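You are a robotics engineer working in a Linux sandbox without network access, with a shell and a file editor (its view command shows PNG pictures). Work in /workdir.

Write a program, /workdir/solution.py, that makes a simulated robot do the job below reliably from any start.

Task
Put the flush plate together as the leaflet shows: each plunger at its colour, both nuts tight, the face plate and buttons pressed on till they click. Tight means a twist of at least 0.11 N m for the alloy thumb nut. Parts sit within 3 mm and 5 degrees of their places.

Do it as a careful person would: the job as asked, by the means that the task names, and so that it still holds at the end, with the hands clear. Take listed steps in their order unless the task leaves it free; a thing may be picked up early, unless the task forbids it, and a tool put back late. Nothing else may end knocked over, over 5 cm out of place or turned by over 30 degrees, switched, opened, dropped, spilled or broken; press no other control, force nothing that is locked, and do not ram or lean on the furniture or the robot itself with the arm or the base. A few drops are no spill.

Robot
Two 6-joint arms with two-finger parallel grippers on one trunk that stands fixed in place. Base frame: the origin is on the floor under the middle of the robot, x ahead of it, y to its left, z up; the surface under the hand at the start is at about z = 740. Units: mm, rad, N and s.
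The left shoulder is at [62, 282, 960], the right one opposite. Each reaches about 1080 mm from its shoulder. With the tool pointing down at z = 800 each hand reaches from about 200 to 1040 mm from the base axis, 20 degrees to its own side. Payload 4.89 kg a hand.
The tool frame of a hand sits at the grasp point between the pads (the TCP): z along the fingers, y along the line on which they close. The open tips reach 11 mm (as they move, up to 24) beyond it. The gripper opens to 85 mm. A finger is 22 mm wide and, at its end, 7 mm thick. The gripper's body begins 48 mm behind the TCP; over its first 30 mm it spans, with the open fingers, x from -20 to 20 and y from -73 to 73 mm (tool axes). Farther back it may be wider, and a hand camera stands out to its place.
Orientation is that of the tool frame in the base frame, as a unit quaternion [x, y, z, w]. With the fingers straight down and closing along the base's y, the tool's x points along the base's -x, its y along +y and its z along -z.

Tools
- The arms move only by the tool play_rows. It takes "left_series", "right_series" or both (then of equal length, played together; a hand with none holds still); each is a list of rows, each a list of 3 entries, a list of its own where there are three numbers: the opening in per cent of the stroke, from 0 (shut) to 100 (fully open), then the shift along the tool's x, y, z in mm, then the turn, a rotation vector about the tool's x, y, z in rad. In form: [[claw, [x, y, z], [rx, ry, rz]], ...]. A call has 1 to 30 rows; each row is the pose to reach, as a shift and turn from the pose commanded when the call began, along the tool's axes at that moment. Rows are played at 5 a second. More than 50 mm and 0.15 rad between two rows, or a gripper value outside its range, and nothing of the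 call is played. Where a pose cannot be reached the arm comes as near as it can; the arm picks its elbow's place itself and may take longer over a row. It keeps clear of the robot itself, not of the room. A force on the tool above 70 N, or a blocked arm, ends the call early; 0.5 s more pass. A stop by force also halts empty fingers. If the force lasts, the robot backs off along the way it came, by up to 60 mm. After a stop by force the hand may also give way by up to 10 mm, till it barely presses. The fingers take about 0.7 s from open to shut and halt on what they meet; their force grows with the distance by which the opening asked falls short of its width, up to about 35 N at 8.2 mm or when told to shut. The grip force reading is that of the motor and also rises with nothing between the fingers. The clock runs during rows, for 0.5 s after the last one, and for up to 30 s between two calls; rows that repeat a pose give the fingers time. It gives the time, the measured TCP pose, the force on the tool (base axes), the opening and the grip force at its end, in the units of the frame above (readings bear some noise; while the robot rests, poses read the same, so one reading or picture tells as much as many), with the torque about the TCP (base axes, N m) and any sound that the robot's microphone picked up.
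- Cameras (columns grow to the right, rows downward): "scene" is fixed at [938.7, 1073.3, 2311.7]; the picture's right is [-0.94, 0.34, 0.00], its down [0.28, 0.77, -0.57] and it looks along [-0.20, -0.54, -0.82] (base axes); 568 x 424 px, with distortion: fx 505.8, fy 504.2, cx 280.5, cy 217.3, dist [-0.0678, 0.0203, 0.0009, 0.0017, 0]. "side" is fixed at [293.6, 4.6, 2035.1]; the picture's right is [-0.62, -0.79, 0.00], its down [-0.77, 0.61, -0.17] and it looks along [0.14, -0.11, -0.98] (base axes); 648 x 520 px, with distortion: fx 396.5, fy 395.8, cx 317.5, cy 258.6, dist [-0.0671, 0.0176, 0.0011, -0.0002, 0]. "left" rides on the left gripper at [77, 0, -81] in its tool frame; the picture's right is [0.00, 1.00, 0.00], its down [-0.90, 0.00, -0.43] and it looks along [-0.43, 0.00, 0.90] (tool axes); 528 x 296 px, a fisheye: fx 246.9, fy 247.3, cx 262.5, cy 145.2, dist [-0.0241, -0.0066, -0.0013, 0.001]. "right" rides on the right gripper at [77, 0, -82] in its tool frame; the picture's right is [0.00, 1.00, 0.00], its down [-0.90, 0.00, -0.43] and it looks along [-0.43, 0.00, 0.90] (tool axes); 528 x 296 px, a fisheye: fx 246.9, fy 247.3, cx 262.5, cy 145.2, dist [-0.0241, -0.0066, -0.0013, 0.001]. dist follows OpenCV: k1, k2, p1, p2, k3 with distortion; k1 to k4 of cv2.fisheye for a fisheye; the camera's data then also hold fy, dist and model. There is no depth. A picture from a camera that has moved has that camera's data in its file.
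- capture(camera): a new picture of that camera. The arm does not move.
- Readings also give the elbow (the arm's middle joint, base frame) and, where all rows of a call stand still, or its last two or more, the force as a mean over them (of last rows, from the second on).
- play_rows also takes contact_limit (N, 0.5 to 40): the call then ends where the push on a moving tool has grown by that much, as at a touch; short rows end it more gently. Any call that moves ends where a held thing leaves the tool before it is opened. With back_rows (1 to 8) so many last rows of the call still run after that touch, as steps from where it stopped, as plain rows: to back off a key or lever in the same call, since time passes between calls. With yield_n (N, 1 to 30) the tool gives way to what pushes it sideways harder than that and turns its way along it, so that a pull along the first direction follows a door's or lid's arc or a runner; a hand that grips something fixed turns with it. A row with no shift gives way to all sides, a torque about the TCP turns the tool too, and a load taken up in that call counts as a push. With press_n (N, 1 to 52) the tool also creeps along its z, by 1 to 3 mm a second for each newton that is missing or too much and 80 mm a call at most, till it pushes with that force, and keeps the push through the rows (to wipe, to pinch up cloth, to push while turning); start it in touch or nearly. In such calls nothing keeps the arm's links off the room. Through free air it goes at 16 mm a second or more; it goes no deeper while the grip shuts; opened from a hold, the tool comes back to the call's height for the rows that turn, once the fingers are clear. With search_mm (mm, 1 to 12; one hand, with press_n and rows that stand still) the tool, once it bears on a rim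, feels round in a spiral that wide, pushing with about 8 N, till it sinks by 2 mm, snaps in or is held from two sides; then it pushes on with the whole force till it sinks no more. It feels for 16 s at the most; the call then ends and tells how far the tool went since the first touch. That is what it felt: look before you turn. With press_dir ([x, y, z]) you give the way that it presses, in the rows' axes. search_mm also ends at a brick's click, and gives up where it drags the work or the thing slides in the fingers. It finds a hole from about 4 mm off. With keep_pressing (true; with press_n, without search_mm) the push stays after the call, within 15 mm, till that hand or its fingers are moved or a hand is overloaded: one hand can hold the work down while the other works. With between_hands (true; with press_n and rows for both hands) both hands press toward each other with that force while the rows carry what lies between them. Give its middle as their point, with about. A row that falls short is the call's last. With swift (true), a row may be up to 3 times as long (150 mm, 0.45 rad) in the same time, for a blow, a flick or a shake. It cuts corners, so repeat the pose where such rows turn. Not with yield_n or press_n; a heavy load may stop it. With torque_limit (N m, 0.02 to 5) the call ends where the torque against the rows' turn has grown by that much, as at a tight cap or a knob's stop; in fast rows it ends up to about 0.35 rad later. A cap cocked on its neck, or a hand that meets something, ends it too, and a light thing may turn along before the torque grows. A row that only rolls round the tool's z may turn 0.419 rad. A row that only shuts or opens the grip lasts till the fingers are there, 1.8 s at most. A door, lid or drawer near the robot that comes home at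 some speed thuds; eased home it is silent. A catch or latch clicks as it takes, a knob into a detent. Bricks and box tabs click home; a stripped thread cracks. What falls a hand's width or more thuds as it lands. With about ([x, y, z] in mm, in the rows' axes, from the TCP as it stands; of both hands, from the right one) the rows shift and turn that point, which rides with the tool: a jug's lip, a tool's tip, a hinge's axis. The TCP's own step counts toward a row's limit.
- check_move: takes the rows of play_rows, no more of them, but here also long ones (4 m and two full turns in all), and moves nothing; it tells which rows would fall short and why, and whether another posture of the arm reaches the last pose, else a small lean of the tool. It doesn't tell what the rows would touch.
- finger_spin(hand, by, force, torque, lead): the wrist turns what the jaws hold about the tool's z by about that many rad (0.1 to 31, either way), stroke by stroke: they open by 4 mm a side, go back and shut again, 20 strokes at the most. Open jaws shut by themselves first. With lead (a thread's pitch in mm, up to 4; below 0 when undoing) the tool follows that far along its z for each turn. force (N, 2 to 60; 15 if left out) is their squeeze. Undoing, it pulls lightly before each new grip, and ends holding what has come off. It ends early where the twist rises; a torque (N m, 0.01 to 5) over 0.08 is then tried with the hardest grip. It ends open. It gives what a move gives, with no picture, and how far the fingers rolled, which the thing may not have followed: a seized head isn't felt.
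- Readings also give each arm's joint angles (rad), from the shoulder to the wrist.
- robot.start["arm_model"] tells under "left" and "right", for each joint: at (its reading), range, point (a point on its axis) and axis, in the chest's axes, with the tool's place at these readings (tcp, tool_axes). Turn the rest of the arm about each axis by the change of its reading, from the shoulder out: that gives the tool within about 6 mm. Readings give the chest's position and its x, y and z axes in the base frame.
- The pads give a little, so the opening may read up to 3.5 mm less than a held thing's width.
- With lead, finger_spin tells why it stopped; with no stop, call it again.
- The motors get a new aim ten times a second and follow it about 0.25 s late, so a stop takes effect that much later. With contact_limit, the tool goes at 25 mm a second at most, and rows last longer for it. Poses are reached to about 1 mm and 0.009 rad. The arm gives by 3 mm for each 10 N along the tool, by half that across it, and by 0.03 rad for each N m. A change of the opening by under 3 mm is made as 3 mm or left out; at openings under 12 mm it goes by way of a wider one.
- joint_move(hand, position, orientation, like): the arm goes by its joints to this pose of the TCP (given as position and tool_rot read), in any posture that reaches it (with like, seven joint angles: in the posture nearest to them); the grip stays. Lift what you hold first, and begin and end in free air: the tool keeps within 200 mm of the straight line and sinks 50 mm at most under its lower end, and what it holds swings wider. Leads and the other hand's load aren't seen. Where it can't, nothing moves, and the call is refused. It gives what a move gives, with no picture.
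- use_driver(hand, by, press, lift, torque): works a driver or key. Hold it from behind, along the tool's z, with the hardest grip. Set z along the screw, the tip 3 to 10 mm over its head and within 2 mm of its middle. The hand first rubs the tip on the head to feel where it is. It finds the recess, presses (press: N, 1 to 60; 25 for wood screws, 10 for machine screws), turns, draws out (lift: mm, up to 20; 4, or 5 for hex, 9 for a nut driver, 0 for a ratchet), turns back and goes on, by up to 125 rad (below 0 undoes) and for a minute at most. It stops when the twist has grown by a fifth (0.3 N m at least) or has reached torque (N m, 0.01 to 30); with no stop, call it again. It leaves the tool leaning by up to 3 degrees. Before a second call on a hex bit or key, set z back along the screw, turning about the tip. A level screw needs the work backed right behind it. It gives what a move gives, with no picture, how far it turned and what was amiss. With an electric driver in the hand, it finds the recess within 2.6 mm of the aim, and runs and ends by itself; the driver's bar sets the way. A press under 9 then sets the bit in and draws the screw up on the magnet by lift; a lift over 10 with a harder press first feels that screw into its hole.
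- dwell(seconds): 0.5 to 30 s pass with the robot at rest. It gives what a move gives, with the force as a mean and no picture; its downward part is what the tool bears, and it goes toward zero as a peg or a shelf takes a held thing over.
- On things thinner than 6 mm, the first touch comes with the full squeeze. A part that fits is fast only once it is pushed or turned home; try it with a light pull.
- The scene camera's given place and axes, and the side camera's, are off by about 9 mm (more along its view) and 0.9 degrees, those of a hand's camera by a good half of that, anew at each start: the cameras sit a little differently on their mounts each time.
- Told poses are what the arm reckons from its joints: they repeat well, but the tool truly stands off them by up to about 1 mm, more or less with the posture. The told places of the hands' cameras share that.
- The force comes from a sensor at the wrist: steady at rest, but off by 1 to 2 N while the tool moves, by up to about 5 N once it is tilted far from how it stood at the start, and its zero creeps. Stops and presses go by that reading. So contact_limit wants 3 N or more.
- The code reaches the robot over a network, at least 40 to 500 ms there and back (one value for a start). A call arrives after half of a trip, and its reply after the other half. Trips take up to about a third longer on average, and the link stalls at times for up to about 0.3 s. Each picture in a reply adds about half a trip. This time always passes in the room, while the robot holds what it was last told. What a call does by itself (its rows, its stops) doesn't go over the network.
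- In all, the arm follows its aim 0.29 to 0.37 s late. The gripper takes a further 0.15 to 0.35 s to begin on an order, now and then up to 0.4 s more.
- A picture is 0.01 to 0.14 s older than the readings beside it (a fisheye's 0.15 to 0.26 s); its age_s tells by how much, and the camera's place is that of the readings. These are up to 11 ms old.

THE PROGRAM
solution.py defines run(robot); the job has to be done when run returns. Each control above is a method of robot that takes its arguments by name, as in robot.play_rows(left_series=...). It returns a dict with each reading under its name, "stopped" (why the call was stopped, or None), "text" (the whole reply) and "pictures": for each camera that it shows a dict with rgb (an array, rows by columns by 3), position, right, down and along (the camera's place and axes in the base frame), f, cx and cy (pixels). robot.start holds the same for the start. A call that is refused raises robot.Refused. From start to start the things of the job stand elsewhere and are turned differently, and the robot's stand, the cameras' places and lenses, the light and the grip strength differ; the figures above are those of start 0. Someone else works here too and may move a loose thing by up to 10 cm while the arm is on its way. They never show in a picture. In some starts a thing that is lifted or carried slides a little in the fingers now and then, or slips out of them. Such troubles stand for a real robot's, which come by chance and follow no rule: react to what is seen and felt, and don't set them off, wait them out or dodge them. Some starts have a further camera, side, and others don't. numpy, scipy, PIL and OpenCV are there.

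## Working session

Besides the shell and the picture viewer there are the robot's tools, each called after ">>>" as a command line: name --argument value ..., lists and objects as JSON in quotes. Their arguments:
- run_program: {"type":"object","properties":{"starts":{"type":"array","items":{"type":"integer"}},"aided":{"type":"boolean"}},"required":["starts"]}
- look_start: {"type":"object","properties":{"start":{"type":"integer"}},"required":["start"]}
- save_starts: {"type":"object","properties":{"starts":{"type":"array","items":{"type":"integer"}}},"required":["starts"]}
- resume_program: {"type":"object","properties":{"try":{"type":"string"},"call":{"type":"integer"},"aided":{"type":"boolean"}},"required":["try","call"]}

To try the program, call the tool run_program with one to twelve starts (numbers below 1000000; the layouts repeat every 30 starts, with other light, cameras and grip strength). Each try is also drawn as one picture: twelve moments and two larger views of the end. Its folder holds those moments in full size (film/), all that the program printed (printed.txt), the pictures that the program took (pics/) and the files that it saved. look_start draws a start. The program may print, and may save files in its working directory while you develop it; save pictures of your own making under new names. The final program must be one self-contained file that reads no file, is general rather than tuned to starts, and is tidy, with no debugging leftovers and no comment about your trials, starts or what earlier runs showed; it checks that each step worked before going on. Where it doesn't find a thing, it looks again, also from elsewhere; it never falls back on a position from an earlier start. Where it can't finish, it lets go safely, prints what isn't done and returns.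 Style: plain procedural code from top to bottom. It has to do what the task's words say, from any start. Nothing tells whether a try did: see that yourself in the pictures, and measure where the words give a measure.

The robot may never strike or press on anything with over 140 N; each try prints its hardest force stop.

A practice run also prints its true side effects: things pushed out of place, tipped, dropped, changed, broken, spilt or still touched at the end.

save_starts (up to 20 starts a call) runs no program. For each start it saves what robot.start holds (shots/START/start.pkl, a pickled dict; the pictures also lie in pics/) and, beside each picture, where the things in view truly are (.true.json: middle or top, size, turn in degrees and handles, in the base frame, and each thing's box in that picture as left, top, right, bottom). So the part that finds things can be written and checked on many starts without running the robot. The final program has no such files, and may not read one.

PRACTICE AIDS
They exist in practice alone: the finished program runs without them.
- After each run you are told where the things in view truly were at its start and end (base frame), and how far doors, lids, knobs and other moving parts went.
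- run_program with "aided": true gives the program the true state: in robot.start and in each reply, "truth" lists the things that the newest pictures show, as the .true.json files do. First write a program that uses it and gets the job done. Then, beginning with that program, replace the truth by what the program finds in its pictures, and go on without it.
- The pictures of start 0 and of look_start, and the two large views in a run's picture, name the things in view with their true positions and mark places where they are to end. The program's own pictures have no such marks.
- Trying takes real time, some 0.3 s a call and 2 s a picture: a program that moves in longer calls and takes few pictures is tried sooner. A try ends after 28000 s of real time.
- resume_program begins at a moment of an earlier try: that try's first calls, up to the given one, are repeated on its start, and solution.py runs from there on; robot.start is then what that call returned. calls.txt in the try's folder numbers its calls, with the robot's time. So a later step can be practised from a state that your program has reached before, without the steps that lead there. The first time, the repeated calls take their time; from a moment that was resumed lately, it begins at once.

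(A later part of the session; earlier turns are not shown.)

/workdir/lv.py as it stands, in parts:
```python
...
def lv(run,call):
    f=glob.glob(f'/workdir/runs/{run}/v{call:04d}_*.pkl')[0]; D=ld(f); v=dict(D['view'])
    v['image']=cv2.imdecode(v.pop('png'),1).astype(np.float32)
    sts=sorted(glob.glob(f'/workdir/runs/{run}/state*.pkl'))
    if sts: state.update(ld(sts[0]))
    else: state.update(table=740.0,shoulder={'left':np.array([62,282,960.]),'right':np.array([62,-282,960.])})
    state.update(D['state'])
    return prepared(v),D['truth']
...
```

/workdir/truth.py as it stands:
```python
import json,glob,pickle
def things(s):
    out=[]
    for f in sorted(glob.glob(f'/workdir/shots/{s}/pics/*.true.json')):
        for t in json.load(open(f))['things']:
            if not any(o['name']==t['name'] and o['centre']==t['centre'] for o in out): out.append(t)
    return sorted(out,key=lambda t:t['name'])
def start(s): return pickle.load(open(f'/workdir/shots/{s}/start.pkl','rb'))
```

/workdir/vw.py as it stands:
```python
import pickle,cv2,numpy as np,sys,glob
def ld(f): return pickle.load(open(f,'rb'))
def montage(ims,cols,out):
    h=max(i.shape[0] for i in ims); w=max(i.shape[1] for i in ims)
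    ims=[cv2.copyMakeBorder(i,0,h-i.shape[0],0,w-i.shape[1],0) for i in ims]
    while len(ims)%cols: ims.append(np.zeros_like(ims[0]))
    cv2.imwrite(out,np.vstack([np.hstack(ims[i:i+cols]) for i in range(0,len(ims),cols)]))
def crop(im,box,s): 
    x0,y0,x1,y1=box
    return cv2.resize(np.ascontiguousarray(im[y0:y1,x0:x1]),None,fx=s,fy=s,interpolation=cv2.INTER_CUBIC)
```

```bash
cd /workdir && cat src/c_survey.py; cat devhooks.py inject.py lg.sh ev.sh ed.py build.py
```

```text
# ---------------------------------------------------------------- the table from above

CORNER = np.array([200.0, -720.0])
EXTENT = np.array([960, 1460])


def table_grid(height, spacing):
    x, y = np.indices((EXTENT / spacing).astype(int)) * spacing
    return np.dstack([x + CORNER[0], y + CORNER[1], np.full(x.shape, state["table"] + height)])


def from_above(views, pictures, height, spacing):
    """Blends pictures taken from the views into one map of a level plane; the sharper view counts more."""
    grid = table_grid(height, spacing)
    total, weights = 0.0, 0.0
    for view, picture in zip(views, pictures):
        places = pixels(view, grid)
        sight = eye(view)[0] - grid
        weight = sampled(view["clear"], places) * (sight[..., 2] / 300 * (9e4 / np.sum(sight ** 2, axis=2)) ** 1.5) ** 2
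        total = total + weight * sampled(picture, places)
        weights = weights + weight
    return (total / (weights + 0.002)).astype(np.float32)


def colour_sign(view, kind):
    """How much each pixel has the colour of a kind of thing, from -1 to 1."""
    red, green, blue = np.moveaxis(cv2.GaussianBlur(view["image"], (0, 0), 0.7) / view["wood"], 2, 0)
    bright = (red + green + blue) / 3
    cool = (blue - red) / (blue + red + 0.12)
    leafy = (green - np.maximum(red, blue)) / (green + 0.15)
    grey = (cool - 0.09) / 0.06
    signs = {"frame": lambda: np.minimum(grey, (0.66 - bright) / 0.12),
             "board": lambda: np.where((bright > 1.05) | (cool < -0.25), 0, np.minimum(grey, (bright - 0.35) / 0.2)),
             "plate": lambda: np.minimum(grey + 0.5, (bright - 1.0) / 0.15),
             "bar": lambda: (-cool - 0.16) / 0.1,
             "blue": lambda: (cool - 0.43) / 0.08,
             "green": lambda: (leafy - 0.12) / 0.06}
    return np.clip(signs[kind](), -1, 1).astype(np.float32)


def peaks(values, spacing, apart, count):
    """The highest points of a map, as value and place."""
    tops = np.argwhere((values == ndimage.maximum_filter(values, int(2 * apart / spacing) + 1)) & (values > 0))
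    found = []
    for top in sorted(tops, key=lambda cell: -values[tuple(cell)])[:8 * count]:
        if all(length(CORNER + spacing * top - place) > apart for _, place in found):
            found.append((float(values[tuple(top)]), CORNER + spacing * top))
    return found[:count]


def rectangles(views, kind, middle, count):
    """Level poses where a rectangle of the kind's size and colour stands out, the best first."""
    half_x, half_y, _, top = SHAPES[kind]["boxes"][0]
    spacing = 4.0
    sign = from_above(views, [colour_sign(view, kind) for view in views], middle + top, spacing)
    reach = int(np.hypot(half_x + 20, half_y + 20) / spacing)
    offsets = np.moveaxis(np.indices((2 * reach + 1,) * 2) - reach, 0, 2) * spacing
    angles = np.arange(0, np.pi, np.pi / 60)
    scores = []
    for angle in angles:
        beyond = np.max(np.abs(offsets @ yawed(angle)[:2, :2]) - [half_x, half_y], axis=2)
        inside, around = beyond < -1, (beyond > 2) & (beyond < 16)
        kernel = (inside / inside.sum() - around / around.sum()).astype(np.float32)
        scores.append(cv2.filter2D(sign, -1, kernel, borderType=cv2.BORDER_CONSTANT) / 2)
    best = np.argmax(scores, axis=0)
    return [(score, (np.array([*place, state["table"] + middle]),
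                     yawed(angles[best[tuple(((place - CORNER) / spacing).astype(int))]])))
            for score, place in peaks(np.max(scores, axis=0), spacing, 100, count)]


def oddness(view, size):
    """How far each pixel's colour is from all that runs on beyond it: high in spots, low along edges."""
    shrink = 9 / size
    image = cv2.resize(view["image"] / view["wood"], None, fx=shrink, fy=shrink, interpolation=cv2.INTER_AREA)
    image = np.log(image + 0.15).astype(np.float32)
    image += 1.5 * (image - image.mean(axis=2, keepdims=True))
    lines, columns = image.shape[:2]
    padded = cv2.copyMakeBorder(image, 20, 20, 20, 20, cv2.BORDER_REPLICATE)
    least = np.inf
    for angle in np.arange(32) * np.pi / 16:
        apart = [np.linalg.norm(image - cv2.getRectSubPix(padded, (columns, lines), (
            (columns + 39) / 2 + step * np.cos(angle), (lines + 39) / 2 + step * np.sin(angle))), axis=2)
            for step in (8, 12, 16)]
        least = np.minimum(least, sum(apart) / 3)
    return cv2.resize(np.clip(least - 0.04, 0, 0.3), view["clear"].shape[::-1])


def find_rectangle(views, kind, middles):
    """The best fit of the frame, bar or plate, tried both ways round and at each height, and its support."""
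    found = [(0.0, None, 0.0)]
    for middle in middles:
        for score, (position, rotation) in rectangles(views, kind, middle, 2):
            for way in (0, np.pi) if score > 0.27 else ():
                pose = fit(views, SHAPES[kind], (position, rotation @ yawed(way)), [6, 6, 4, 0, 0, 0.05], (5, 3, 2, 1.5))
                sure = support(views, SHAPES[kind], pose)
                dots = sum(colour_at(views, colour, placed(pose, [x, y, z]), 8)
                           for colour, (x, y, _, z, _) in DOTS.items() if kind == "frame")
                found.append((min(score, 0.7) + sure + 0.1 * dots, pose, sure))
    return max(found, key=lambda entry: entry[0])[1:]


def colour_at(views, colour, point, radius):
    """How much of a colour the views show about a point, from 0 to 1."""
    disc = point + block((-radius, radius), (-radius, radius), (0, 0), radius / 4)
    shares = [np.mean(sampled(colour_sign(view, colour), pixels(view, disc)[None]) > 0)
              for view in best_views(views, point, 3)]
    return min(1.0, 3 * max(shares, default=0.0))


def best_views(views, point, count):
    """The nearest of the views that show a point clearly."""
    about = point + block((-12, 12), (-12, 12), (0, 0), 6)
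    shares = [(sampled(view["clear"], pixels(view, about)[None]).mean(), view) for view in views]
    return [view for _, view in sorted((entry for entry in shares if entry[0] > 0.3), key=lambda entry: (
        entry[0] < 0.6, length(eye(entry[1])[0] - point)))][:count]


def find_leaflet(views):
    """The front edge of the leaning leaflet: its x and the range of its y."""
    white = from_above(views, [colour_sign(view, "plate") for view in views], 5, 4.0) > -0.4
    grid = table_grid(0, 4.0)
    for thing in state["things"]:
        if thing["kind"] == "plate":
            white &= np.max(np.abs(placed(inverse(thing["pose"]), grid)[..., :2]) - [122, 82.5], axis=2) > 15
    white &= (grid[..., 0] > state["frame"][0][0] + 60) & (np.abs(grid[..., 1] - state["frame"][0][1]) < 400)
    labels, count = ndimage.label(ndimage.binary_opening(ndimage.binary_closing(white, iterations=2), iterations=3))
    sizes = np.bincount(labels.ravel())[1:]
    if not count or sizes.max() < 300:
        return None
    cells = grid[labels == sizes.argmax() + 1]
    front = np.percentile(cells[:, 0], 1)
    near = cells[cells[:, 0] < front + 50, 1]
    return front, near.min(), near.max()


# ---------------------------------------------------------------- what stands where

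SMALL = ["spring", "nut", "holder"]
BUTTONS = ["large button", "small button"]
ROUND = {"spring": 13, "nut": 10, "holder": 14, "small button": 21, "large button": 29,
         "blue plunger": 23, "green plunger": 23}


def mounted():
    return [{"kind": kind, "pose": compose(state["frame"], seat)} for kind, seat in state["mounted"]]


def is_mounted(kind):
    return any(kind == name for name, _ in state["mounted"])


def heights(things, margin=0):
    """A map of the heights above the table in 1 mm cells, each thing widened by a margin."""
    found = np.zeros(EXTENT, np.float32)
    if state["leaflet"]:
        front, right, left = state["leaflet"]
        slope = np.clip(1.4 * (np.arange(EXTENT[0]) + CORNER[0] - front + 20), 0, 275)
        found[:, max(0, int(right - CORNER[1]) - 20):int(left - CORNER[1]) + 20] = slope[:, None]
    solids = [cloud for thing in things for cloud in clouds(thing["kind"], thing["pose"])]
    for cloud in sorted(solids, key=lambda cloud: cloud[:, 2].max()):
        corners = cv2.convexHull(np.round(cloud[:, 1::-1] - CORNER[::-1]).astype(np.int32))
        cv2.fillConvexPoly(found, corners, float(cloud[:, 2].max() - state["table"]))
    return cv2.dilate(found, cv2.getStructuringElement(cv2.MORPH_ELLIPSE, (2 * margin + 1,) * 2))


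def all_but(thing=None):
    frame = {"kind": "frame", "pose": state["frame"]}
    return [other for other in state["things"] if other is not thing] + [frame] + mounted()


def height_at(height_map, points):
    cells = np.clip(points[..., :2] - CORNER + 0.5, 0, EXTENT - 1).astype(int)
    return state["table"] + height_map[cells[..., 0], cells[..., 1]]


def ground():
    """The heights of all that a small part may lie on."""
    return heights([thing for thing in all_but() if thing["kind"] not in ROUND])


def examine(views, floor, place, kind, close):
    """The likeliest pose of a round part near a place, in any way that it may lie, and how sure that is."""
    shape, big = SHAPES[kind], "button" in kind
    under = height_at(floor, place + block((-1, 1), (-1, 1), (0, 0), 0.15)[:, :2] * (0.8 * ROUND[kind] + 4))
    span = 13 if close or "plunger" in kind else 8
    sunk = 15 * (under.min() > state["table"] + 30)
    shifts = block((-span, span), (-span, span), (-sunk, min(np.ptp(under), 60)), 1.8 if close and not big else 2.6)
    most_tilt = 0 if kind == "holder" else np.pi / 2 if kind == "spring" or big else np.pi
    tries = []
    for axis in directions(np.pi / 14 if close else np.pi / 6, most_tilt):
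        rotation = swing(UP, axis)
        start = np.array([*place, under.min() + standing_height(kind, rotation)]), rotation
        tries.append(best_shift(views, shape, start, shifts))
    tries = tries[:1] + sorted(tries[1:], key=lambda entry: -entry[0])[:7 if close else 2]
    poses = [fit(views, shape, pose, [3, 3, 3 if close else 1, 0.2, 0.2, 0]) for _, pose in tries]
    sure, pose = max(((support(views, shape, pose) - 0.03 * (tilt(pose) > 0.15), pose) for pose in poses),
                     key=lambda entry: entry[0])
    if tilt(pose) < (0.2 if np.ptp(under) + sunk < 2 else 0.07):
        pose = fit(views, shape, levelled(pose), [2, 2, 2, 0, 0, 0])
    return sure, pose


def classified(views, floor, place, kinds, close):
    """The thing at a place, with how well each of the kinds fits there."""
    fits = {kind: examine(views, floor, place, kind, close) for kind in kinds}
    kind = max(fits, key=lambda name: fits[name][0] - 0.14 * (name == "nut"))
    return {"kind": kind, "pose": fits[kind][1], "likeness": {name: entry[0] for name, entry in fits.items()}}


def blanked(view):
    """The view without the edges of the frame, the bar, the plate and what is mounted."""
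    spots = [(x, y, radius, z, z) for x, y, radius, z, _ in DOTS.values()]
    known = [placed(state["frame"], piece) for piece in pieces("frame")[1:] + drums(spots)]
    for thing in mounted() + [thing for thing in state["things"] if thing["kind"] in ("bar", "plate")]:
        shape = SHAPES[thing["kind"]]
        edges = drums(shape.get("cylinders", []))
        for half_x, half_y, _, top in shape.get("boxes", []):
            edges = walls(half_x + 1, half_y + 1, -top, top) + hoops(shape["circles"], -top)
        known += [placed(thing["pose"], piece) for piece in edges]
    return without(view, known)


def hands_for(point):
    """The hands that can reach down to a point, the nearer one first."""
    far = {hand: length((point - state["shoulder"][hand])[:2]) for hand in SIDE}
    return [hand for hand in sorted(SIDE, key=far.get) if 230 < far[hand] < 975]


def rings(views, height, radius):
    """A map of how well a ring of edges with none inside it fits, at each place of a level plane."""
    far = 2 * np.hypot(*(np.indices((41, 41)) - 20))
    on, inside = np.abs(far - radius) < 3, far < radius - 6
    edges = from_above(views, [view["edges"].max(axis=0) for view in views], height, 2.0)
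    return cv2.filter2D(edges, -1, (on / on.sum() - inside / inside.sum()).astype(np.float32))


def round_things(views):
    """Things that may be loose round parts, the surest first."""
    def spots(pictures, height, blur):
        return cv2.GaussianBlur(from_above(views, pictures, height, 2.0), (0, 0), blur)

    floor = ground()
    open_table = (heights([])[::2, ::2] < 20) & (np.abs(table_grid(0, 2.0)[..., 1]) < 640)
    open_table = cv2.erode(open_table.astype(np.uint8), np.ones((15, 15), np.uint8))
    high = floor[::2, ::2] > 30
    searches = [(spots([np.maximum(colour_sign(view, colour), 0) for view in views], 25, 3), 0.2, 6,
                 [colour + " plunger"]) for colour in DOTS]
    searches += [(np.where(high, rings(views, 74, ROUND[kind]), rings(views, 23, ROUND[kind])), 0.18, 6, BUTTONS)
                 for kind in BUTTONS]
    odd = [oddness(view, 14) for view in views]
    searches.append((np.where(high, spots(odd, 52, 2.5), spots(odd, 16, 2.5)), 0.12, 40, SMALL))
    found = []
    for values, least, count, kinds in searches:
        for value, place in peaks(values * open_table, 2.0, 18, count):
            point = np.array([*place, state["table"] + 16])
            taken = any(length(thing["pose"][0][:2] - place) < 15 for _, thing in found if "plunger" in thing["kind"])
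            showing = best_views(views, point, 3)
            if value > least and not taken and len(showing) > 1 and hands_for(point):
                thing = classified(showing, floor, place, kinds, False)
                thing["likeness"] = {kind: sure * min(1.0, value / (2 * least))
                                     for kind, sure in thing["likeness"].items()}
                if thing["likeness"][thing["kind"]] > (0.3 if kinds is BUTTONS else 0.2):
                    found.append((thing["likeness"][thing["kind"]] + (len(kinds) == 1), thing))
    things = []
    for _, thing in sorted(found, key=lambda entry: -entry[0]):
        if all(length(thing["pose"][0] - other["pose"][0]) > 4 + max(ROUND[thing["kind"]], ROUND[other["kind"]])
               for other in things):
            things.append(thing)
    return things


def take_stock(views):
    """Lists the boards and the loose parts that pictures from above show."""
    things = state["things"] = []
    for score, pose in rectangles(views, "board", 0, 2):
        if score > 0.38:
            things.append({"kind": "board", "likeness": {},
                           "pose": fit(views, SHAPES["board"], pose, [5, 5, 0, 0, 0, 0.04], (4, 2, 1.5))})
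    for kind, middles in (("plate", (13, 57)), ("bar", (11, 45))):
        pose = None if is_mounted(kind) else find_rectangle(views, kind, middles)[0]
        if pose:
            things.append({"kind": kind, "pose": pose, "likeness": {kind: 1.0}})
    state["leaflet"] = state["leaflet"] or find_leaflet(views)
    things += round_things([with_edges(blanked(view), 0.8) for view in views])


# ================================================================ development logging
import pickle, sys, time, traceback, copy
np.set_printoptions(precision=1, suppress=True, linewidth=200)
DEV = {"truth": [], "n": 0, "depth": 0, "log": None, "calls": 0, "notes": []}
def LOG(*a):
    DEV["log"].write(f"{state['reading']['clock']:7.1f} c{DEV['calls']:<4}" + "  " * DEV["depth"] + " ".join(str(x) for x in a) + "\n"); DEV["log"].flush()
def kind_of(name):
    for k, n in (('spring','spring'),('blue','blue plunger'),('green','green plunger'),('nut','nut'),('large','large button'),('small','small button'),('bar','bar'),('face','plate'),('board','board'),('frame','frame')):
        if k in name: return n
def near_truth(kind, p):
    T = [t for t in DEV["truth"] if kind_of(t["name"]) == kind]
    if not T: return ""
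    t = min(T, key=lambda t: length(p - t["centre"]))
    return f"[est-true {np.round(p - t['centre'], 1)} tilt {t['tilt']} yaw {t['yaw']:.0f}]"
def P(pose):
    return f"{np.round(pose[0],1)} tilt {np.degrees(tilt(pose)):.1f} yaw {np.degrees(np.arctan2(pose[1][1,0],pose[1][0,0])):.1f}"
def TH(t): return f"{t['kind']} {P(t['pose'])} { {k: round(v, 2) for k, v in t['likeness'].items()} } {near_truth(t['kind'], t['pose'][0])}"
class Spy:
    def __init__(s, r): s.r = r; s.start = r.start; s.Refused = r.Refused
    def __getattr__(s, name):
        def call(**kw):
            reply = getattr(s.r, name)(**kw); DEV["calls"] += 1
            if reply.get("truth"): DEV["truth"] = reply["truth"]
            extra = [l for l in reply["text"].split("\n") if not l.startswith(("left_", "right_", "chest", "clock", "left joints", "right joints", "taken"))]
            if extra: LOG("~", name, [e[:110] for e in extra], {k: v for k, v in kw.items() if "series" not in k})
            return reply
        return call
def hook(name, before=None, after=None, keep=False):
    f = globals()[name]
    def g(*a, **k):
        if keep:
            pickle.dump({x: y for x, y in state.items() if x not in ("robot", "reading")}, open(f"state{DEV['calls']:04d}.pkl", "wb"))
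        m = before(*a, **k) if before else None
        if before: LOG(">", name, m); DEV["depth"] += 1
        t0 = time.process_time()
        try: r = f(*a, **k)
        finally:
            if before: DEV["depth"] -= 1
        if after:
            m = after(r, *a, **k)
            if m is not None: LOG("<", name, m, f"cpu {time.process_time() - t0:.0f}" if time.process_time() - t0 > 5 else "")
        return r
    globals()[name] = g
_look = look
def look(hand):
    v = _look(hand); DEV["n"] += 1
    who = sys._getframe(1).f_code.co_name
    DEV["view"] = f"v{DEV['calls']:04d}_{who}.pkl"
    pickle.dump({"view": {**{k: x for k, x in v.items() if k not in ("clear", "image")}, "png": cv2.imencode(".jpg", v["image"].astype(np.uint8), [1, 98, cv2.IMWRITE_JPEG_SAMPLING_FACTOR, cv2.IMWRITE_JPEG_SAMPLING_FACTOR_444])[1]},
                 "truth": DEV["truth"], "state": {k: state.get(k) for k in ("mount", "frame", "held", "mounted", "things", "leaflet")}}, open(DEV["view"], "wb"))
    return v
_support = support
def support(*a):
    DEV["support"] = _support(*a); return DEV["support"]
_fit = fit
def fit(views, shape, pose, *a, **k):
    r = _fit(views, shape, pose, *a, **k); DEV["fit"] = (pose, r); return r
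def FIT():
    d = compose(inverse(DEV["fit"][0]), DEV["fit"][1])
    return f"support {DEV['support']:.2f} shift {np.round(d[0], 2).tolist()} turn {np.round(np.degrees(turn_vector(d[1])), 2).tolist()}"
def bad(r, name):
    if not r: DEV["notes"].append(name)
    return r
def frame_text():
    f = state["frame"]; return f"{P(f)} {near_truth('frame', f[0] + 27 * UP)}"
def stock(r, *a):
    for t in state["things"]: LOG("    ", TH(t))
    return f"leaflet {state['leaflet'] and np.round(state['leaflet'])}"
def lowered(r, hand, goal, *a, **k):
    d = compose(inverse(goal), measured(hand))
    return f"gap {r:.1f} off {np.round((measured(hand)[0] - goal[0])[:2], 2).tolist()} turn {np.round(np.degrees(turn_vector(d[1])), 2).tolist()} F {state['reading'][hand + '_ft_force']} w {width(hand)}"
def plan_text(r, *a):
    return f"{len(r)} " + (f"price {r[0]['price']:.2f} lean {np.degrees(np.arcsin(r[0]['tool'][1][2,0])):.0f} end {np.degrees(np.arcsin(r[0]['ending'][2,0])):.0f} width {r[0]['grasp']['width']}" if r else "")
def held_text(view):
    h = state["held"]; return near_truth(h["kind"], compose(view["tool"], h["pose"])[0])
hook("mount", lambda k, s: (k, s[0]), lambda r, *a: r, keep=True)
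hook("calibrate", None, lambda r, h: f"{h} {r} support {DEV['support']:.2f} {frame_text()} mount {np.round(state['mount'][h][0], 1)} {np.round(np.degrees(turn_vector(state['mount'][h][1])), 2).tolist()}")
hook("take_stock", None, stock)
hook("survey", lambda: DEV["notes"].append("survey"), None)
hook("inspect", None, lambda r, t, w: TH(t))
hook("fix_frame", None, lambda r, *a: f"{bad(r, 'fix_frame')} {FIT()} {frame_text()}")
hook("best_plan", None, lambda r, *a: plan_text([r]) + f" direct {r.get('direct')}" if r else f"{bad(r, 'no plan')}")
hook("pick", lambda h, t, p: (h, t["kind"], DEV["calls"]), lambda r, h, t, p: f"{bad(r, 'pick')} w {width(h)} {FIT()}")
hook("lower", None, lowered)
hook("travel", None, lambda r, h, g, *a: None if r else f"FAILED {bad(r, 'travel')} {h} goal {P(g)} at {P(measured(h))}")
hook("sits_well", None, lambda r, v: f"{bad(r, 'slid')} {FIT()} {held_text(v)} {DEV['view']}")
hook("insert", lambda h, s: "", lambda r, *a: bad(r, "insert"))
hook("set_down", lambda *a: DEV["notes"].append("set_down " + state["held"]["kind"]), lambda r, *a: "")
hook("tighten", lambda *a: "", lambda r, *a: bad(r, "tighten"))
hook("press_home", lambda *a: "", lambda r, *a: bad(r, "press"))
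hook("came_to_its_seat", lambda *a: "", lambda r, *a: (DEV["notes"].append("SEATED") if r else None, r)[1])
hook("lose", None, lambda r, k: (DEV["notes"].append("lost " + k), k)[1])
hook("draw_frame_closer", lambda: frame_text(), lambda r: frame_text())
_run = run
def run(robot):
    DEV["log"] = open("log.txt", "w")
    try:
        if RESUME:
            _begin, saved = begin, pickle.loads(RESUME)
            state.update({"lost": set(), **saved}, robot=Spy(robot), reading=robot.start)
            steps = [(kind, seat) for kind, seats in SEATS.items() for seat in seats][len(state["mounted"]):]
            while steps and mount(*steps[0]): state["mounted"].append(steps.pop(0))
            for hand in SIDE: park(hand)
        else:
            _run(Spy(robot))
    except Exception:
        print(traceback.format_exc()[-1500:])
    print("clock", state["reading"]["clock"], "calls", DEV["calls"], "pictures", DEV["n"], "mounted", len(state["mounted"]), DEV["notes"])
_carry = carry
CH = {}
def carry(hand, goal):
    rng = CH.setdefault("rng", np.random.default_rng(int(abs(state["frame"][0][0] * 1000)) % 100000))
    kind = state["held"]["kind"]
    if sys._getframe(1).f_code.co_name == "insert" and CH.get("n", 0) < 5 and kind not in CH and rng.random() < 0.45:
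        CH["n"] = CH.get("n", 0) + 1; CH[kind] = 1
        mode = rng.random()
        if mode < 0.3: there = goal
        else:
            a, r = rng.random() * 6.28, 5 + 100 * rng.random() ** 1.5
            there = within_reach(hand, at_height((goal[0] + [r * np.cos(a), r * np.sin(a), 0], goal[1]), state["table"] + CARRY))
        _carry(hand, there)
        if state["held"]:
            w = state["held"]["grasp"]["width"]; grip(hand, w + 7); grip(hand, 0)
            T = state["robot"].capture(camera=hand)
            LOG("INJECTED DROP", kind, "offset", np.round(there[0] - goal[0]), [(t["centre"], t["tilt"], np.round(placed(inverse(state["frame"]), t["centre"]))) for t in DEV["truth"] if kind_of(t["name"]) == kind])
            DEV["notes"].append("DROP")
        return holding(hand) and False
    return _carry(hand, goal)
#!/bin/bash
cut -c1-${2:-200} runs/$1/log.txt | sed -e 's/stopped in row \([0-9]*\) ([a-z]* hand): the force on the tool changed by as much as was asked[^]]*/touch \1/'
#!/bin/bash
# context before each failure event
./lg.sh $1 ${3:-190} | grep -v "~ play_rows \['touch" | grep -v "^.\{13\} \{7,\}[a-z]" | grep -B${2:-4} -A1 -E "pick False|insert False|> survey|sits_well False|tighten False|press_home False" | grep -v "> insert\|> set_down\|< set_down"
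def sub(f,a,b,n=1):
    s=open(f).read(); assert s.count(a)>=1,(f,a); assert n!=1 or s.count(a)==1,(f,a,s.count(a)); open(f,'w').write(s.replace(a,b))
def fn(f,name,text):
    """replace a top-level function"""
    import re
    s=open(f).read(); a=s.index('def '+name+'('); m=re.search(r'\n\n\n|\n*\Z',s[a:]); open(f,'w').write(s[:a]+text.strip('\n')+s[a+m.start():])
A,B,C,D,E,F=['src/'+n for n in ('a_base.py','b_vision.py','c_survey.py','d_plan.py','e_moves.py','f_job.py')]
import glob,sys
s=''.join(open(f).read() for f in sorted(glob.glob('/workdir/src/[a-y]_*.py')))
mode=sys.argv[1] if len(sys.argv)>1 else 'dev'
if mode!='final':
    s+=open('/workdir/devhooks.py').read()
    s+='RESUME = %r\n'%(open(sys.argv[2],'rb').read() if len(sys.argv)>2 and sys.argv[2].endswith('.pkl') else None)
    for f in sys.argv[2:]:
        if f.endswith('.py'): s+='\n'+open(f).read()
compile(s,'solution.py','exec'); open('/workdir/solution.py','w').write(s); print(mode,len(s.splitlines()),'lines')
```

```bash
cd /workdir && ls runs | grep 015; for s in 153 168 174; do echo "=== $s"; ./lg.sh 015_start$s 230 | grep -v "^.\{13\} \{7,\}[a-z]" | grep -A32 -B6 "INJECTED DROP nut" | cut -c1-230 | head -60; done
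```

```text
015_start153
015_start154
015_start155
015_start157
015_start160
015_start162
015_start168
015_start170
015_start171
015_start174
015_start175
015_start176
=== 153
  649.0 c331   < inspect nut [566.1 122.5 746.1] tilt 0.0 yaw 0.0 {'spring': 0.18, 'nut': 0.73, 'holder': 0.18} [est-true [ 0.1 -0.5  1.1] tilt 0 yaw 163] 
  649.0 c331   < best_plan 1 price 0.01 lean 0 end 0 width 19.6 direct True 
  649.0 c331   > pick ('left', 'nut', 331)
  657.3 c334     < lower gap -0.1 off [0.07, 0.22] turn [-0.13, -0.1, 0.17] F [-0.3, -0.8, -0.2] w 35.6 
  660.1 c336   < pick True w 19.3 support 0.64 shift [0.13, -0.05, -0.04] turn [0.0, -0.0, -0.0] 
  660.1 c336   > insert 
  665.5 c340     INJECTED DROP nut offset [0. 0. 0.] [([596.0, 449.0, 749.0], 29, array([ 62., 497.,   9.])), ([570.0, -69.0, 793.0], 0, array([-91.,   1.,  53.]))]
  665.5 c340     < lose nut 
  665.5 c340   < insert False 
  665.5 c340   > came_to_its_seat 
  667.2 c342     ~ play_rows ['touch 22] {'contact_limit': 4.0}
  672.3 c342     < lower gap 5.0 off [-0.36, -0.28] turn [0.09, 0.24, -0.07] F [-0.5, -1.0, 0.5] w 0.0 
  678.7 c345     < lower gap 0.4 off [0.74, 0.22] turn [0.0, 0.0, 0.0] F [0.0, -0.2, 0.5] w 34.7 
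  680.2 c347     ~ finger_spin ['fingers rolled: -4.922', 'strokes: 6', 'stopped: it has come off its thread and is still held'] {'hand': 'left', 'by': -31, 'force': 20, 'lead': -0.8}
  720.1 c348     > set_down None
  720.1 c349       ~ play_rows ['stops so far: 1, the hardest at 70 N', 'stopped in row 11 (left hand): the force on the tool passed its limit at 70 N (the readings are from after the'] {}
  723.3 c349       < travel FAILED False left goal [ 507.4 -110.7  784.5] tilt 179.7 yaw -179.0 at [ 508.  -111.6  819.6] tilt 179.5 yaw -178.7 
  723.3 c350       ~ play_rows ['stops so far: 1, the hardest at 70 N', 'touch 2] {'contact_limit': 3.0}
  724.3 c350       < lower gap 53.1 off [0.29, -0.3] turn [-0.31, 0.05, -0.25] F [0.1, -1.3, 1.2] w 18.8 
  724.3 c351       ~ play_rows ['stops so far: 1, the hardest at 70 N'] {}
  725.7 c352       ~ play_rows ['stops so far: 1, the hardest at 70 N'] {}
  727.0 c352     < set_down  
  727.0 c352   < came_to_its_seat False 
  727.0 c353   ~ play_rows ['stops so far: 1, the hardest at 70 N'] {}
  728.9 c355   ~ play_rows ['stops so far: 1, the hardest at 70 N'] {}
  731.3 c357   ~ play_rows ['stops so far: 1, the hardest at 70 N'] {}
  733.7 c358   < inspect spring [ 517.7 -108.5  752. ] tilt 91.5 yaw -67.1 {'spring': 0.31, 'nut': 0.35, 'holder': 0.29} [est-true [-32.3 -81.5  -5. ] tilt 0 yaw 166] 
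  733.7 c359   ~ play_rows ['stops so far: 1, the hardest at 70 N'] {}
  739.6 c361   ~ play_rows ['stops so far: 1, the hardest at 70 N'] {}
  741.9 c363   ~ play_rows ['stops so far: 1, the hardest at 70 N'] {}
  744.2 c364   < inspect nut [596.1 447.8 750.6] tilt 32.8 yaw 1.1 {'spring': 0.23, 'nut': 0.62, 'holder': 0.23} [est-true [ 0.1 -1.2  1.6] tilt 29 yaw 178] 
  744.2 c364   < best_plan 1 price 1.72 lean 5 end -13 width 19.6 direct None 
  744.2 c364   > pick ('left', 'nut', 364)
  744.2 c365     ~ play_rows ['stops so far: 1, the hardest at 70 N'] {}
  750.7 c367     ~ play_rows ['stops so far: 1, the hardest at 70 N'] {'contact_limit': 4.0}
  753.4 c367     < lower gap -0.1 off [0.12, -0.19] turn [-0.3, -0.27, 0.41] F [0.8, -0.6, -0.6] w 34.7 
  753.4 c368     ~ play_rows ['stops so far: 1, the hardest at 70 N'] {}
  755.0 c369     ~ play_rows ['stops so far: 1, the hardest at 70 N'] {}
  756.3 c369   < pick True w 19.9 support 0.60 shift [0.08, -0.07, -0.05] turn [-0.0, -0.0, 0.0] 
=== 168
  414.3 c198   < inspect nut [571.2 303.8 745.8] tilt 0.0 yaw -0.1 {'spring': 0.19, 'nut': 0.77, 'holder': 0.19} [est-true [ 0.2 -0.2  0.8] tilt 0 yaw 160] 
  414.3 c198   < best_plan 1 price 0.22 lean -0 end -0 width 19.6 direct True 
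  414.3 c198   > pick ('left', 'nut', 198)
  423.5 c201     < lower gap -0.2 off [-0.15, -0.19] turn [-0.06, -0.15, -0.05] F [-0.2, -0.6, 0.7] w 35.6 
  426.8 c203   < pick True w 19.6 support 0.67 shift [-0.17, 0.05, -0.01] turn [-0.0, 0.0, -0.0] 
  426.8 c203   > insert 
  433.4 c207     INJECTED DROP nut offset [0. 0. 0.] [([594.0, 588.0, 754.0], 0, array([390., 256.,  14.])), ([641.0, 45.0, 793.0], 0, array([-92.,   1.,  53.]))]
  433.4 c207     < lose nut 
  433.4 c207   < insert False 
  433.4 c207   > came_to_its_seat 
  435.7 c209     ~ play_rows ['touch 23] {'contact_limit': 4.0}
  441.0 c209     < lower gap 4.5 off [0.05, -0.16] turn [0.22, 0.28, -0.38] F [-0.4, -0.1, 0.8] w 0.0 
  448.2 c212     < lower gap 0.1 off [0.55, -0.36] turn [0.0, 0.0, 0.0] F [0.0, -0.4, 0.0] w 34.7 
  449.7 c214     ~ finger_spin ['fingers rolled: -4.206', 'strokes: 3', 'stopped: it has come off its thread and is still held'] {'hand': 'left', 'by': -31, 'force': 20, 'lead': -0.8}
  477.9 c215     > set_down None
  481.4 c216       < travel FAILED False left goal [536.    7.4 784.5] tilt 179.8 yaw -166.2 at [536.4   6.4 798.1] tilt 179.0 yaw -166.1 
  481.4 c217       ~ play_rows ['touch 3] {'contact_limit': 3.0}
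  482.8 c217       < lower gap 32.7 off [0.65, -1.41] turn [-0.66, -0.39, -0.03] F [0.0, -0.8, 4.2] w 19.6 
  486.3 c219     < set_down  
  486.3 c219   < came_to_its_seat False 
  494.2 c225   < inspect nut [533.7   9.4 749.7] tilt 0.0 yaw -0.0 {'spring': 0.31, 'nut': 0.77, 'holder': 0.27} [est-true [-0.3  0.4  0.7] tilt 0 yaw -166] 
  494.2 c225   < best_plan 1 price 0.01 lean 0 end 0 width 19.6 direct True 
  494.2 c225   > pick ('left', 'nut', 225)
  494.2 c226     ~ play_rows ['stops so far: 1, the hardest at 70 N', 'stopped in row 10 (left hand): the force on the tool passed its limit at 70 N (the readings are from after the'] {}
  500.1 c226     < travel FAILED False left goal [533.7   9.4 789.3] tilt 180.0 yaw 150.0 at [534.8   9.4 804.5] tilt 179.5 yaw 150.0 
  500.1 c226   < pick False w 35.3 support 0.59 shift [0.25, 0.32, -0.37] turn [0.0, 0.0, 0.0] 
  500.1 c227   ~ play_rows ['stops so far: 1, the hardest at 70 N'] {}
  502.9 c229   ~ play_rows ['stops so far: 1, the hardest at 70 N'] {}
  505.7 c231   ~ play_rows ['stops so far: 1, the hardest at 70 N'] {}
  508.8 c232   < inspect nut [533.5   9.4 749.8] tilt 0.0 yaw -0.0 {'spring': 0.26, 'nut': 0.76, 'holder': 0.27} [est-true [-0.5  0.4  0.8] tilt 0 yaw -166] 
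  508.8 c232   < best_plan 1 price 0.15 lean 0 end 0 width 19.6 direct True 
  508.8 c232   > pick ('left', 'nut', 232)
  508.8 c233     ~ play_rows ['stops so far: 2, the hardest at 70 N', 'stopped in row 9 (left hand): the force on the tool passed its limit at 70 N (the readings are from after the '] {}
  514.7 c233     < travel FAILED False left goal [533.5   9.4 789.4] tilt 180.0 yaw 180.0 at [534.2   8.6 804.1] tilt 179.6 yaw 179.7 
  514.7 c233   < pick False w 35.6 support 0.58 shift [0.23, -0.63, -1.21] turn [0.0, 0.0, 0.0] 
  514.7 c234   ~ play_rows ['stops so far: 2, the hardest at 70 N'] {}
  517.3 c236   ~ play_rows ['stops so far: 2, the hardest at 70 N'] {}
  520.1 c238   ~ play_rows ['stops so far: 2, the hardest at 70 N'] {}
  522.9 c239   < inspect nut [533.8   9.5 749.9] tilt 0.0 yaw -0.0 {'spring': 0.32, 'nut': 0.77, 'holder': 0.28} [est-true [-0.2  0.5  0.9] tilt 0 yaw -166] 
=== 174
  576.0 c241   < inspect nut [634.3 465.6 745.3] tilt 0.0 yaw -0.0 {'spring': 0.19, 'nut': 0.71, 'holder': 0.19} [est-true [ 0.3 -1.4  0.3] tilt 0 yaw 94] 
  576.0 c241   < best_plan 1 price 0.02 lean 0 end 0 width 19.6 direct True 
  576.0 c241   > pick ('left', 'nut', 241)
  583.7 c244     < lower gap 0.2 off [-0.3, 0.06] turn [0.1, 0.13, -0.07] F [-0.5, -0.2, 0.5] w 35.6 
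  586.3 c246   < pick True w 19.6 support 0.61 shift [0.07, 0.01, 0.05] turn [-0.0, 0.0, 0.0] 
  586.3 c246   > insert 
  592.5 c250     INJECTED DROP nut offset [0. 0. 0.] [([844.0, 115.0, 793.0], 0, array([94.,  1., 53.])), ([728.0, -28.0, 788.0], 0, array([-91.,   1.,  48.]))]
  592.5 c250     < lose nut 
  592.5 c250   < insert False 
  592.5 c250   > came_to_its_seat 
  594.1 c252     ~ play_rows ['touch 23] {'contact_limit': 4.0}
  599.2 c252     < lower gap 4.5 off [0.22, -0.05] turn [-0.31, -0.15, -0.04] F [-0.6, 0.0, 1.3] w 0.0 
  605.8 c255     < lower gap -0.2 off [0.12, 0.15] turn [0.0, 0.0, 0.0] F [-0.9, 0.4, 0.6] w 34.8 
  607.3 c257     ~ finger_spin ['fingers rolled: -3.718', 'strokes: 3', 'stopped: the grip shut on nothing'] {'hand': 'left', 'by': -31, 'force': 20, 'lead': -0.8}
  648.0 c259   < came_to_its_seat False 
  648.0 c259   > survey None
  670.5 c276     < fix_frame False support 0.11 shift [-1.49, -1.12, 0.0] turn [0.0, 0.0, 0.28] [785.6  41.8 740. ] tilt 0.0 yaw 51.0 [est-true [-96.4  31.8   0. ] tilt 0 yaw 119] 
  670.5 c276     < take_stock leaflet [1004. -188.  236.] cpu 16
  670.5 c276   > draw_frame_closer [880.8  10.6 740. ] tilt 0.0 yaw 119.1 [est-true [-1.2  0.6  0. ] tilt 0 yaw 119]
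  670.5 c276   < draw_frame_closer [880.8  10.6 740. ] tilt 0.0 yaw 119.1 [est-true [-1.2  0.6  0. ] tilt 0 yaw 119] 
  699.5 c283   < inspect spring [ 682.4 -166.2  765.7] tilt 79.3 yaw -1.9 {'spring': 0.25, 'nut': 0.32, 'holder': 0.23} [est-true [-221.6 -136.2    8.7] tilt 0 yaw -43] 
  699.5 c283   > survey None
  727.4 c300     < fix_frame True support 0.57 shift [0.14, -0.58, 0.0] turn [0.0, 0.0, -0.09] [881.2  11.  740. ] tilt 0.0 yaw 119.0 [est-true [-0.8  1.   0. ] tilt 0 yaw 119] 
  727.4 c300     < take_stock leaflet [1004. -188.  236.] cpu 18
  756.6 c307   < inspect spring [ 692.3 -171.2  751.4] tilt 87.7 yaw -3.9 {'spring': 0.25, 'nut': 0.35, 'holder': 0.22} [est-true [-211.7 -141.2   -5.6] tilt 0 yaw -43] 
  774.4 c315   < inspect spring [ 933.1 -595.5  756.8] tilt 79.1 yaw 25.9 {'spring': 0.14, 'nut': 0.24, 'holder': 0.13} [est-true [  29.1 -565.5   -0.2] tilt 0 yaw -43] 
  774.4 c315   > survey None
  800.9 c333     < fix_frame True support 0.60 shift [-0.56, -0.24, 0.0] turn [0.0, 0.0, -0.1] [881.7  10.6 740. ] tilt 0.0 yaw 118.9 [est-true [-0.3  0.6  0. ] tilt 0 yaw 119] 
  800.9 c333     < take_stock leaflet [1004. -188.  236.] cpu 12
  825.1 c340   < inspect spring [ 692.6 -172.8  753.6] tilt 78.3 yaw -2.7 {'spring': 0.27, 'nut': 0.35, 'holder': 0.23} [est-true [-211.4 -142.8   -3.4] tilt 0 yaw -43] 
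  835.8 c346   < inspect nut [837.3  90.7 795.1] tilt 144.9 yaw 177.1 {'spring': 0.18, 'nut': 0.38, 'holder': 0.08} [est-true [-0.7  0.7  2.1] tilt 0 yaw 175] cpu 10
  835.8 c346   < best_plan 1 price 3.09 lean 51 end -4 width 19.6 direct None 
  835.8 c346   > pick ('left', 'nut', 346)
  855.3 c350     < lower gap -0.2 off [-0.23, 0.03] turn [0.05, -0.02, -0.07] F [1.3, 0.7, 0.8] w 34.8 
  858.3 c352   < pick True w 19.2 support 0.34 shift [-0.82, 0.02, -0.18] turn [0.0, -0.0, -0.0] 
  858.3 c352   > set_down None
  862.5 c354     ~ play_rows ['touch 11] {'contact_limit': 3.0}
  865.2 c354     < lower gap 2.7 off [-0.14, 0.39] turn [-0.24, 0.1, 0.22] F [-0.8, -0.1, 0.4] w 19.2 
  867.8 c356   < set_down  
```

```bash
cd /workdir && ls runs/015_start168 | head -20; ls runs/015_start168/film; sed -n '210,220p' runs/015_start168/calls.txt | cut -c1-250; cat lv.py
```

```text
calls.txt
film
film.png
log.txt
pics
printed.txt
solution.py
state0044.pkl
state0077.pkl
state0114.pkl
state0132.pkl
state0175.pkl
state0192.pkl
state0301.pkl
state0334.pkl
state0360.pkl
state0396.pkl
v0003_views_from_above.pkl
v0005_views_from_above.pkl
v0007_views_from_above.pkl
00_0s.png
01_33s.png
02_73s.png
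03_120s.png
04_172s.png
05_263s.png
06_331s.png
07_476s.png
08_707s.png
09_929s.png
10_1100s.png
11_1282s.png
210 442.3 s play_rows
211 444.0 s play_rows
212 448.2 s play_rows
213 449.7 s play_rows
214 476.3 s finger_spin
215 477.9 s play_rows
216 481.4 s play_rows
217 482.8 s play_rows
218 484.7 s play_rows
219 486.3 s play_rows
220 488.6 s play_rows
from dv import *
def lv(run,call):
    f=glob.glob(f'/workdir/runs/{run}/v{call:04d}_*.pkl')[0]; D=ld(f); v=dict(D['view'])
    v['image']=cv2.imdecode(v.pop('png'),1).astype(np.float32)
    sts=sorted(glob.glob(f'/workdir/runs/{run}/state*.pkl'))
    if sts: state.update(ld(sts[0]))
    else: state.update(table=740.0,shoulder={'left':np.array([62,282,960.]),'right':np.array([62,-282,960.])})
    state.update(D['state'])
    return prepared(v),D['truth']
def calls(run,who): return [int(f.split('/v')[-1][:4]) for f in sorted(glob.glob(f'/workdir/runs/{run}/v*_{who}.pkl'))]
def at_pose(hand,pose,w=85):
    state['reading']={hand+'_position':pose[0],hand+'_tool_rot':Rotation.from_matrix(pose[1]).as_quat(),hand+'_width':w,'clock':0}
```

```bash
cd /workdir && cat dv.py | head -60; python3 - <<'E'
from lv import *
for r,c in (('015_start168',207),('015_start168',221),('015_start168',225),('015_start153',340),('015_start153',354)):
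    try:
        f=glob.glob(f'runs/{r}/v{c:04d}_*')
        if not f: print(r,c,'none'); continue
        v,T=lv(r,c)
        print(r,c,[(t['name'][:14],t['centre'],t['tilt'],round(t['yaw'])) for t in T if 'frame' in t['name'] or 'nut' in t['name'] or 'bar' in t['name']])
    except Exception as e: print(e)
E
```

```text
import glob,pickle,time,sys
from vw import *
for f in sorted(glob.glob('/workdir/src/[a-y]_*.py')): exec(compile(open(f).read(),f,'exec'))
np.set_printoptions(precision=2,suppress=True,linewidth=200)
def load(s):
    D=ld(glob.glob(f'/workdir/runs/*_start{s}/data.pkl')[-1])
    for k,v in D.items():
        if isinstance(v,list) and k!='truth':
            D[k]=[prepared({**x,'image':x['image'].astype(np.float32)}) for x in v]
    state.update(table=740.0,mount=dict(D['mount']),shoulder={'left':np.array([60,420,960.]),'right':np.array([60,-420,960.])})
    return D
def tpose(t,dz=0): return np.array(t['centre'],float)+[0,0,dz],yawed(np.radians(t['yaw']))
def show(view,items,box=None,s=3,mask=False):
    im=np.clip(view['image'][...,::-1],0,255).astype(np.uint8).copy()
    if mask: im[view['clear']==0]=im[view['clear']==0]//2+np.array([0,0,90],np.uint8)
    if box is None: box=(0,0,528,296)
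    elif np.isscalar(box):
        c=np.clip(pixels(view,items[0][1][0]),box,[528-box,296-box]).astype(int); box=(c[0]-box,c[1]-box,c[0]+box,c[1]+box)
    im=crop(im,box,s)
    for shape,pose in items:
        for p in drawn(view,shape,pose)[1]:
            q=(p-box[:2]+0.5)*s-0.5
            cv2.circle(im,(int(q[0]*16),int(q[1]*16)),12,(255,0,255),-1,cv2.LINE_AA,4)
    return im
def calibrated(s):
    D=load(s); t=D['truth'][0]
    for h in SIDE:
        pose=tpose(t,-27); V=D['cal_'+h]
        for reaches in ((14,12,9,6),(4,3),(2,1.5,1.5)):
            pose=fit([past_fingers(v,8 if reaches[0]>10 else 2) for v in V],SHAPES['frame'],pose,[10,10,3,0,0,0.05],reaches,calibrate=True)
        D['frame_'+h]=pose
    return D
def kind_of(name):
    for k,n in (('spring','spring'),('blue','blue plunger'),('green','green plunger'),('nut','nut'),('large','large button'),('small','small button'),('bar','bar'),('face','plate'),('board','board'),('frame','frame')):
        if k in name: return n
def tilt_of(pose): return np.degrees(angle_between(pose[1][:,2],UP))
import truth as TR
def start_views(s):
    st=TR.start(s); out={}
    class Rb: start=st
    begin(Rb)
    for h in SIDE:
        p=st['pictures'][h]
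        out[h]=prepared({"hand":h,"image":p["rgb"].astype(np.float32),"told":camera_axes(p),"tool":measured(h),"opening":85,"dist":np.array(p["dist"]),"focal":np.array([p["f"],p["fy"]]),"middle":np.array([p["cx"],p["cy"]])})
    return out
015_start168 207 none
015_start168 221 [('mounting frame', [546.0, 48.0, 767.0], 0, -179), ('retaining bar', [546.0, 48.0, 779.0], 0, 1), ('alloy thumb nu', [594.0, 588.0, 754.0], 0, -54), ('alloy thumb nu', [534.0, 9.0, 749.0], 0, -166)]
015_start168 225 [('mounting frame', [546.0, 48.0, 767.0], 0, -179), ('retaining bar', [546.0, 48.0, 779.0], 0, 1), ('alloy thumb nu', [594.0, 588.0, 754.0], 0, -54), ('alloy thumb nu', [534.0, 9.0, 749.0], 0, -166)]
015_start153 340 none
015_start153 354 [('mounting frame', [530.0, 14.0, 767.0], 0, 116), ('retaining bar', [530.0, 14.0, 779.0], 0, 117), ('alloy thumb nu', [596.0, 449.0, 749.0], 29, 178), ('alloy thumb nu', [457.0, -120.0, 745.0], 0, -12)]
```

View /workdir/runs/015_start168/film/07_476s.png

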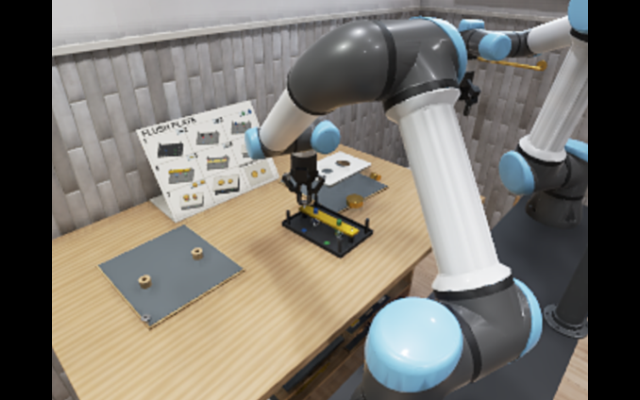

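```bash
cd /workdir && for r in runs/01[345]_*; do ./lg.sh $(basename $r) 400 | grep -v "^.\{13\} \{7,\}[a-z]" | grep -B3 "held thing left" | grep -E "held thing left|> pick|> insert|> set_down|< pick" | sed -e "s/^/$(basename $r) /" | cut -c1-150; done
```

```text
014_start130   851.9 c317   > pick ('right', 'plate', 317)
014_start130   859.3 c322     ~ play_rows ['stopped in row 3 (right hand): the held thing left the tool; the commanded pose is now the measured one'] 
014_start130  1086.1 c465   < pick True w 37.5 support 0.77 shift [-0.15, 0.25, 0.26] turn [-0.0, -0.0, -0.02] 
014_start130  1086.1 c465   > set_down None
014_start130  1086.1 c466     ~ play_rows ['stopped in row 6 (right hand): the held thing left the tool; the commanded pose is now the measured one'] 
014_start131   122.4 c67    < pick True w 25.8 support 0.56 shift [0.03, 0.05, 0.01] turn [-0.0, 0.0, 0.0] 
014_start131   122.4 c67    > insert 
014_start131   122.4 c68      ~ play_rows ['heard: thud', 'stopped in row 8 (left hand): the held thing left the tool; the commanded pose is now the m
014_start131   212.6 c113   < pick True w 27.0 support 0.55 shift [-0.09, 0.03, -0.03] turn [-0.0, -0.0, -0.0] 
014_start131   212.6 c113   > insert 
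014_start131   212.6 c114     ~ play_rows ['heard: thud', 'stopped in row 6 (left hand): the held thing left the tool; the commanded pose is now the m
014_start131   823.6 c277   < pick True w 37.6 support 0.86 shift [0.16, 0.1, 0.09] turn [-0.0, 0.0, 0.01] 
014_start131   823.6 c277   > insert 
014_start131   827.4 c280     ~ play_rows ['stopped in row 1 (right hand): the held thing left the tool; the commanded pose is now the measured one'] 
015_start153   176.2 c93    < pick True w 26.9 support 0.67 shift [0.11, 0.05, -0.06] turn [-0.0, -0.0, -0.0] 
015_start153   176.2 c93    > insert 
015_start153   176.2 c94      ~ play_rows ['stopped in row 5 (left hand): the held thing left the tool; the commanded pose is now the measured one'] {
015_start153   557.3 c286     ~ play_rows ['stopped in row 3 (left hand): the held thing left the tool; the commanded pose is now the measured one'] {
015_start154   161.0 c72    < pick True w 26.4 support 0.48 shift [0.27, 0.29, 0.06] turn [0.0, -0.0, -0.0] 
015_start154   161.0 c72    > set_down None
015_start154   161.0 c73      ~ play_rows ['stopped in row 3 (left hand): the held thing left the tool; the commanded pose is now the measured one'] {
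015_start154   396.4 c174   < pick True w 31.9 support 0.88 shift [-0.09, -0.03, 0.19] turn [0.0, 0.0, -0.07] 
015_start154   396.4 c174   > insert 
015_start154   396.4 c175     ~ play_rows ['stopped in row 6 (left hand): the held thing left the tool; the commanded pose is now the measured one'] {
015_start157   309.2 c143   < pick False w 24.4 support 0.88 shift [-0.03, -0.19, 0.15] turn [-0.0, -0.0, -0.04] 
015_start157   309.2 c144     ~ play_rows ['stopped in row 1 (left hand): the held thing left the tool; the commanded pose is now the measured one'] {
015_start175   666.4 c368   < pick True w 31.9 support 0.90 shift [-0.23, 0.53, 0.23] turn [0.0, -0.0, -0.05] 
015_start175   666.4 c368   > insert 
015_start175   666.4 c369     ~ play_rows ['stopped in row 12 (left hand): the held thing left the tool; the commanded pose is now the measured one'] 
015_start176   520.6 c264   < pick True w 32.0 support 0.89 shift [-0.27, 0.08, 0.21] turn [0.0, -0.0, -0.02] 
015_start176   520.6 c264   > insert 
015_start176   520.6 c265     ~ play_rows ['stopped in row 21 (left hand): the held thing left the tool; the commanded pose is now the measured one'] 
```

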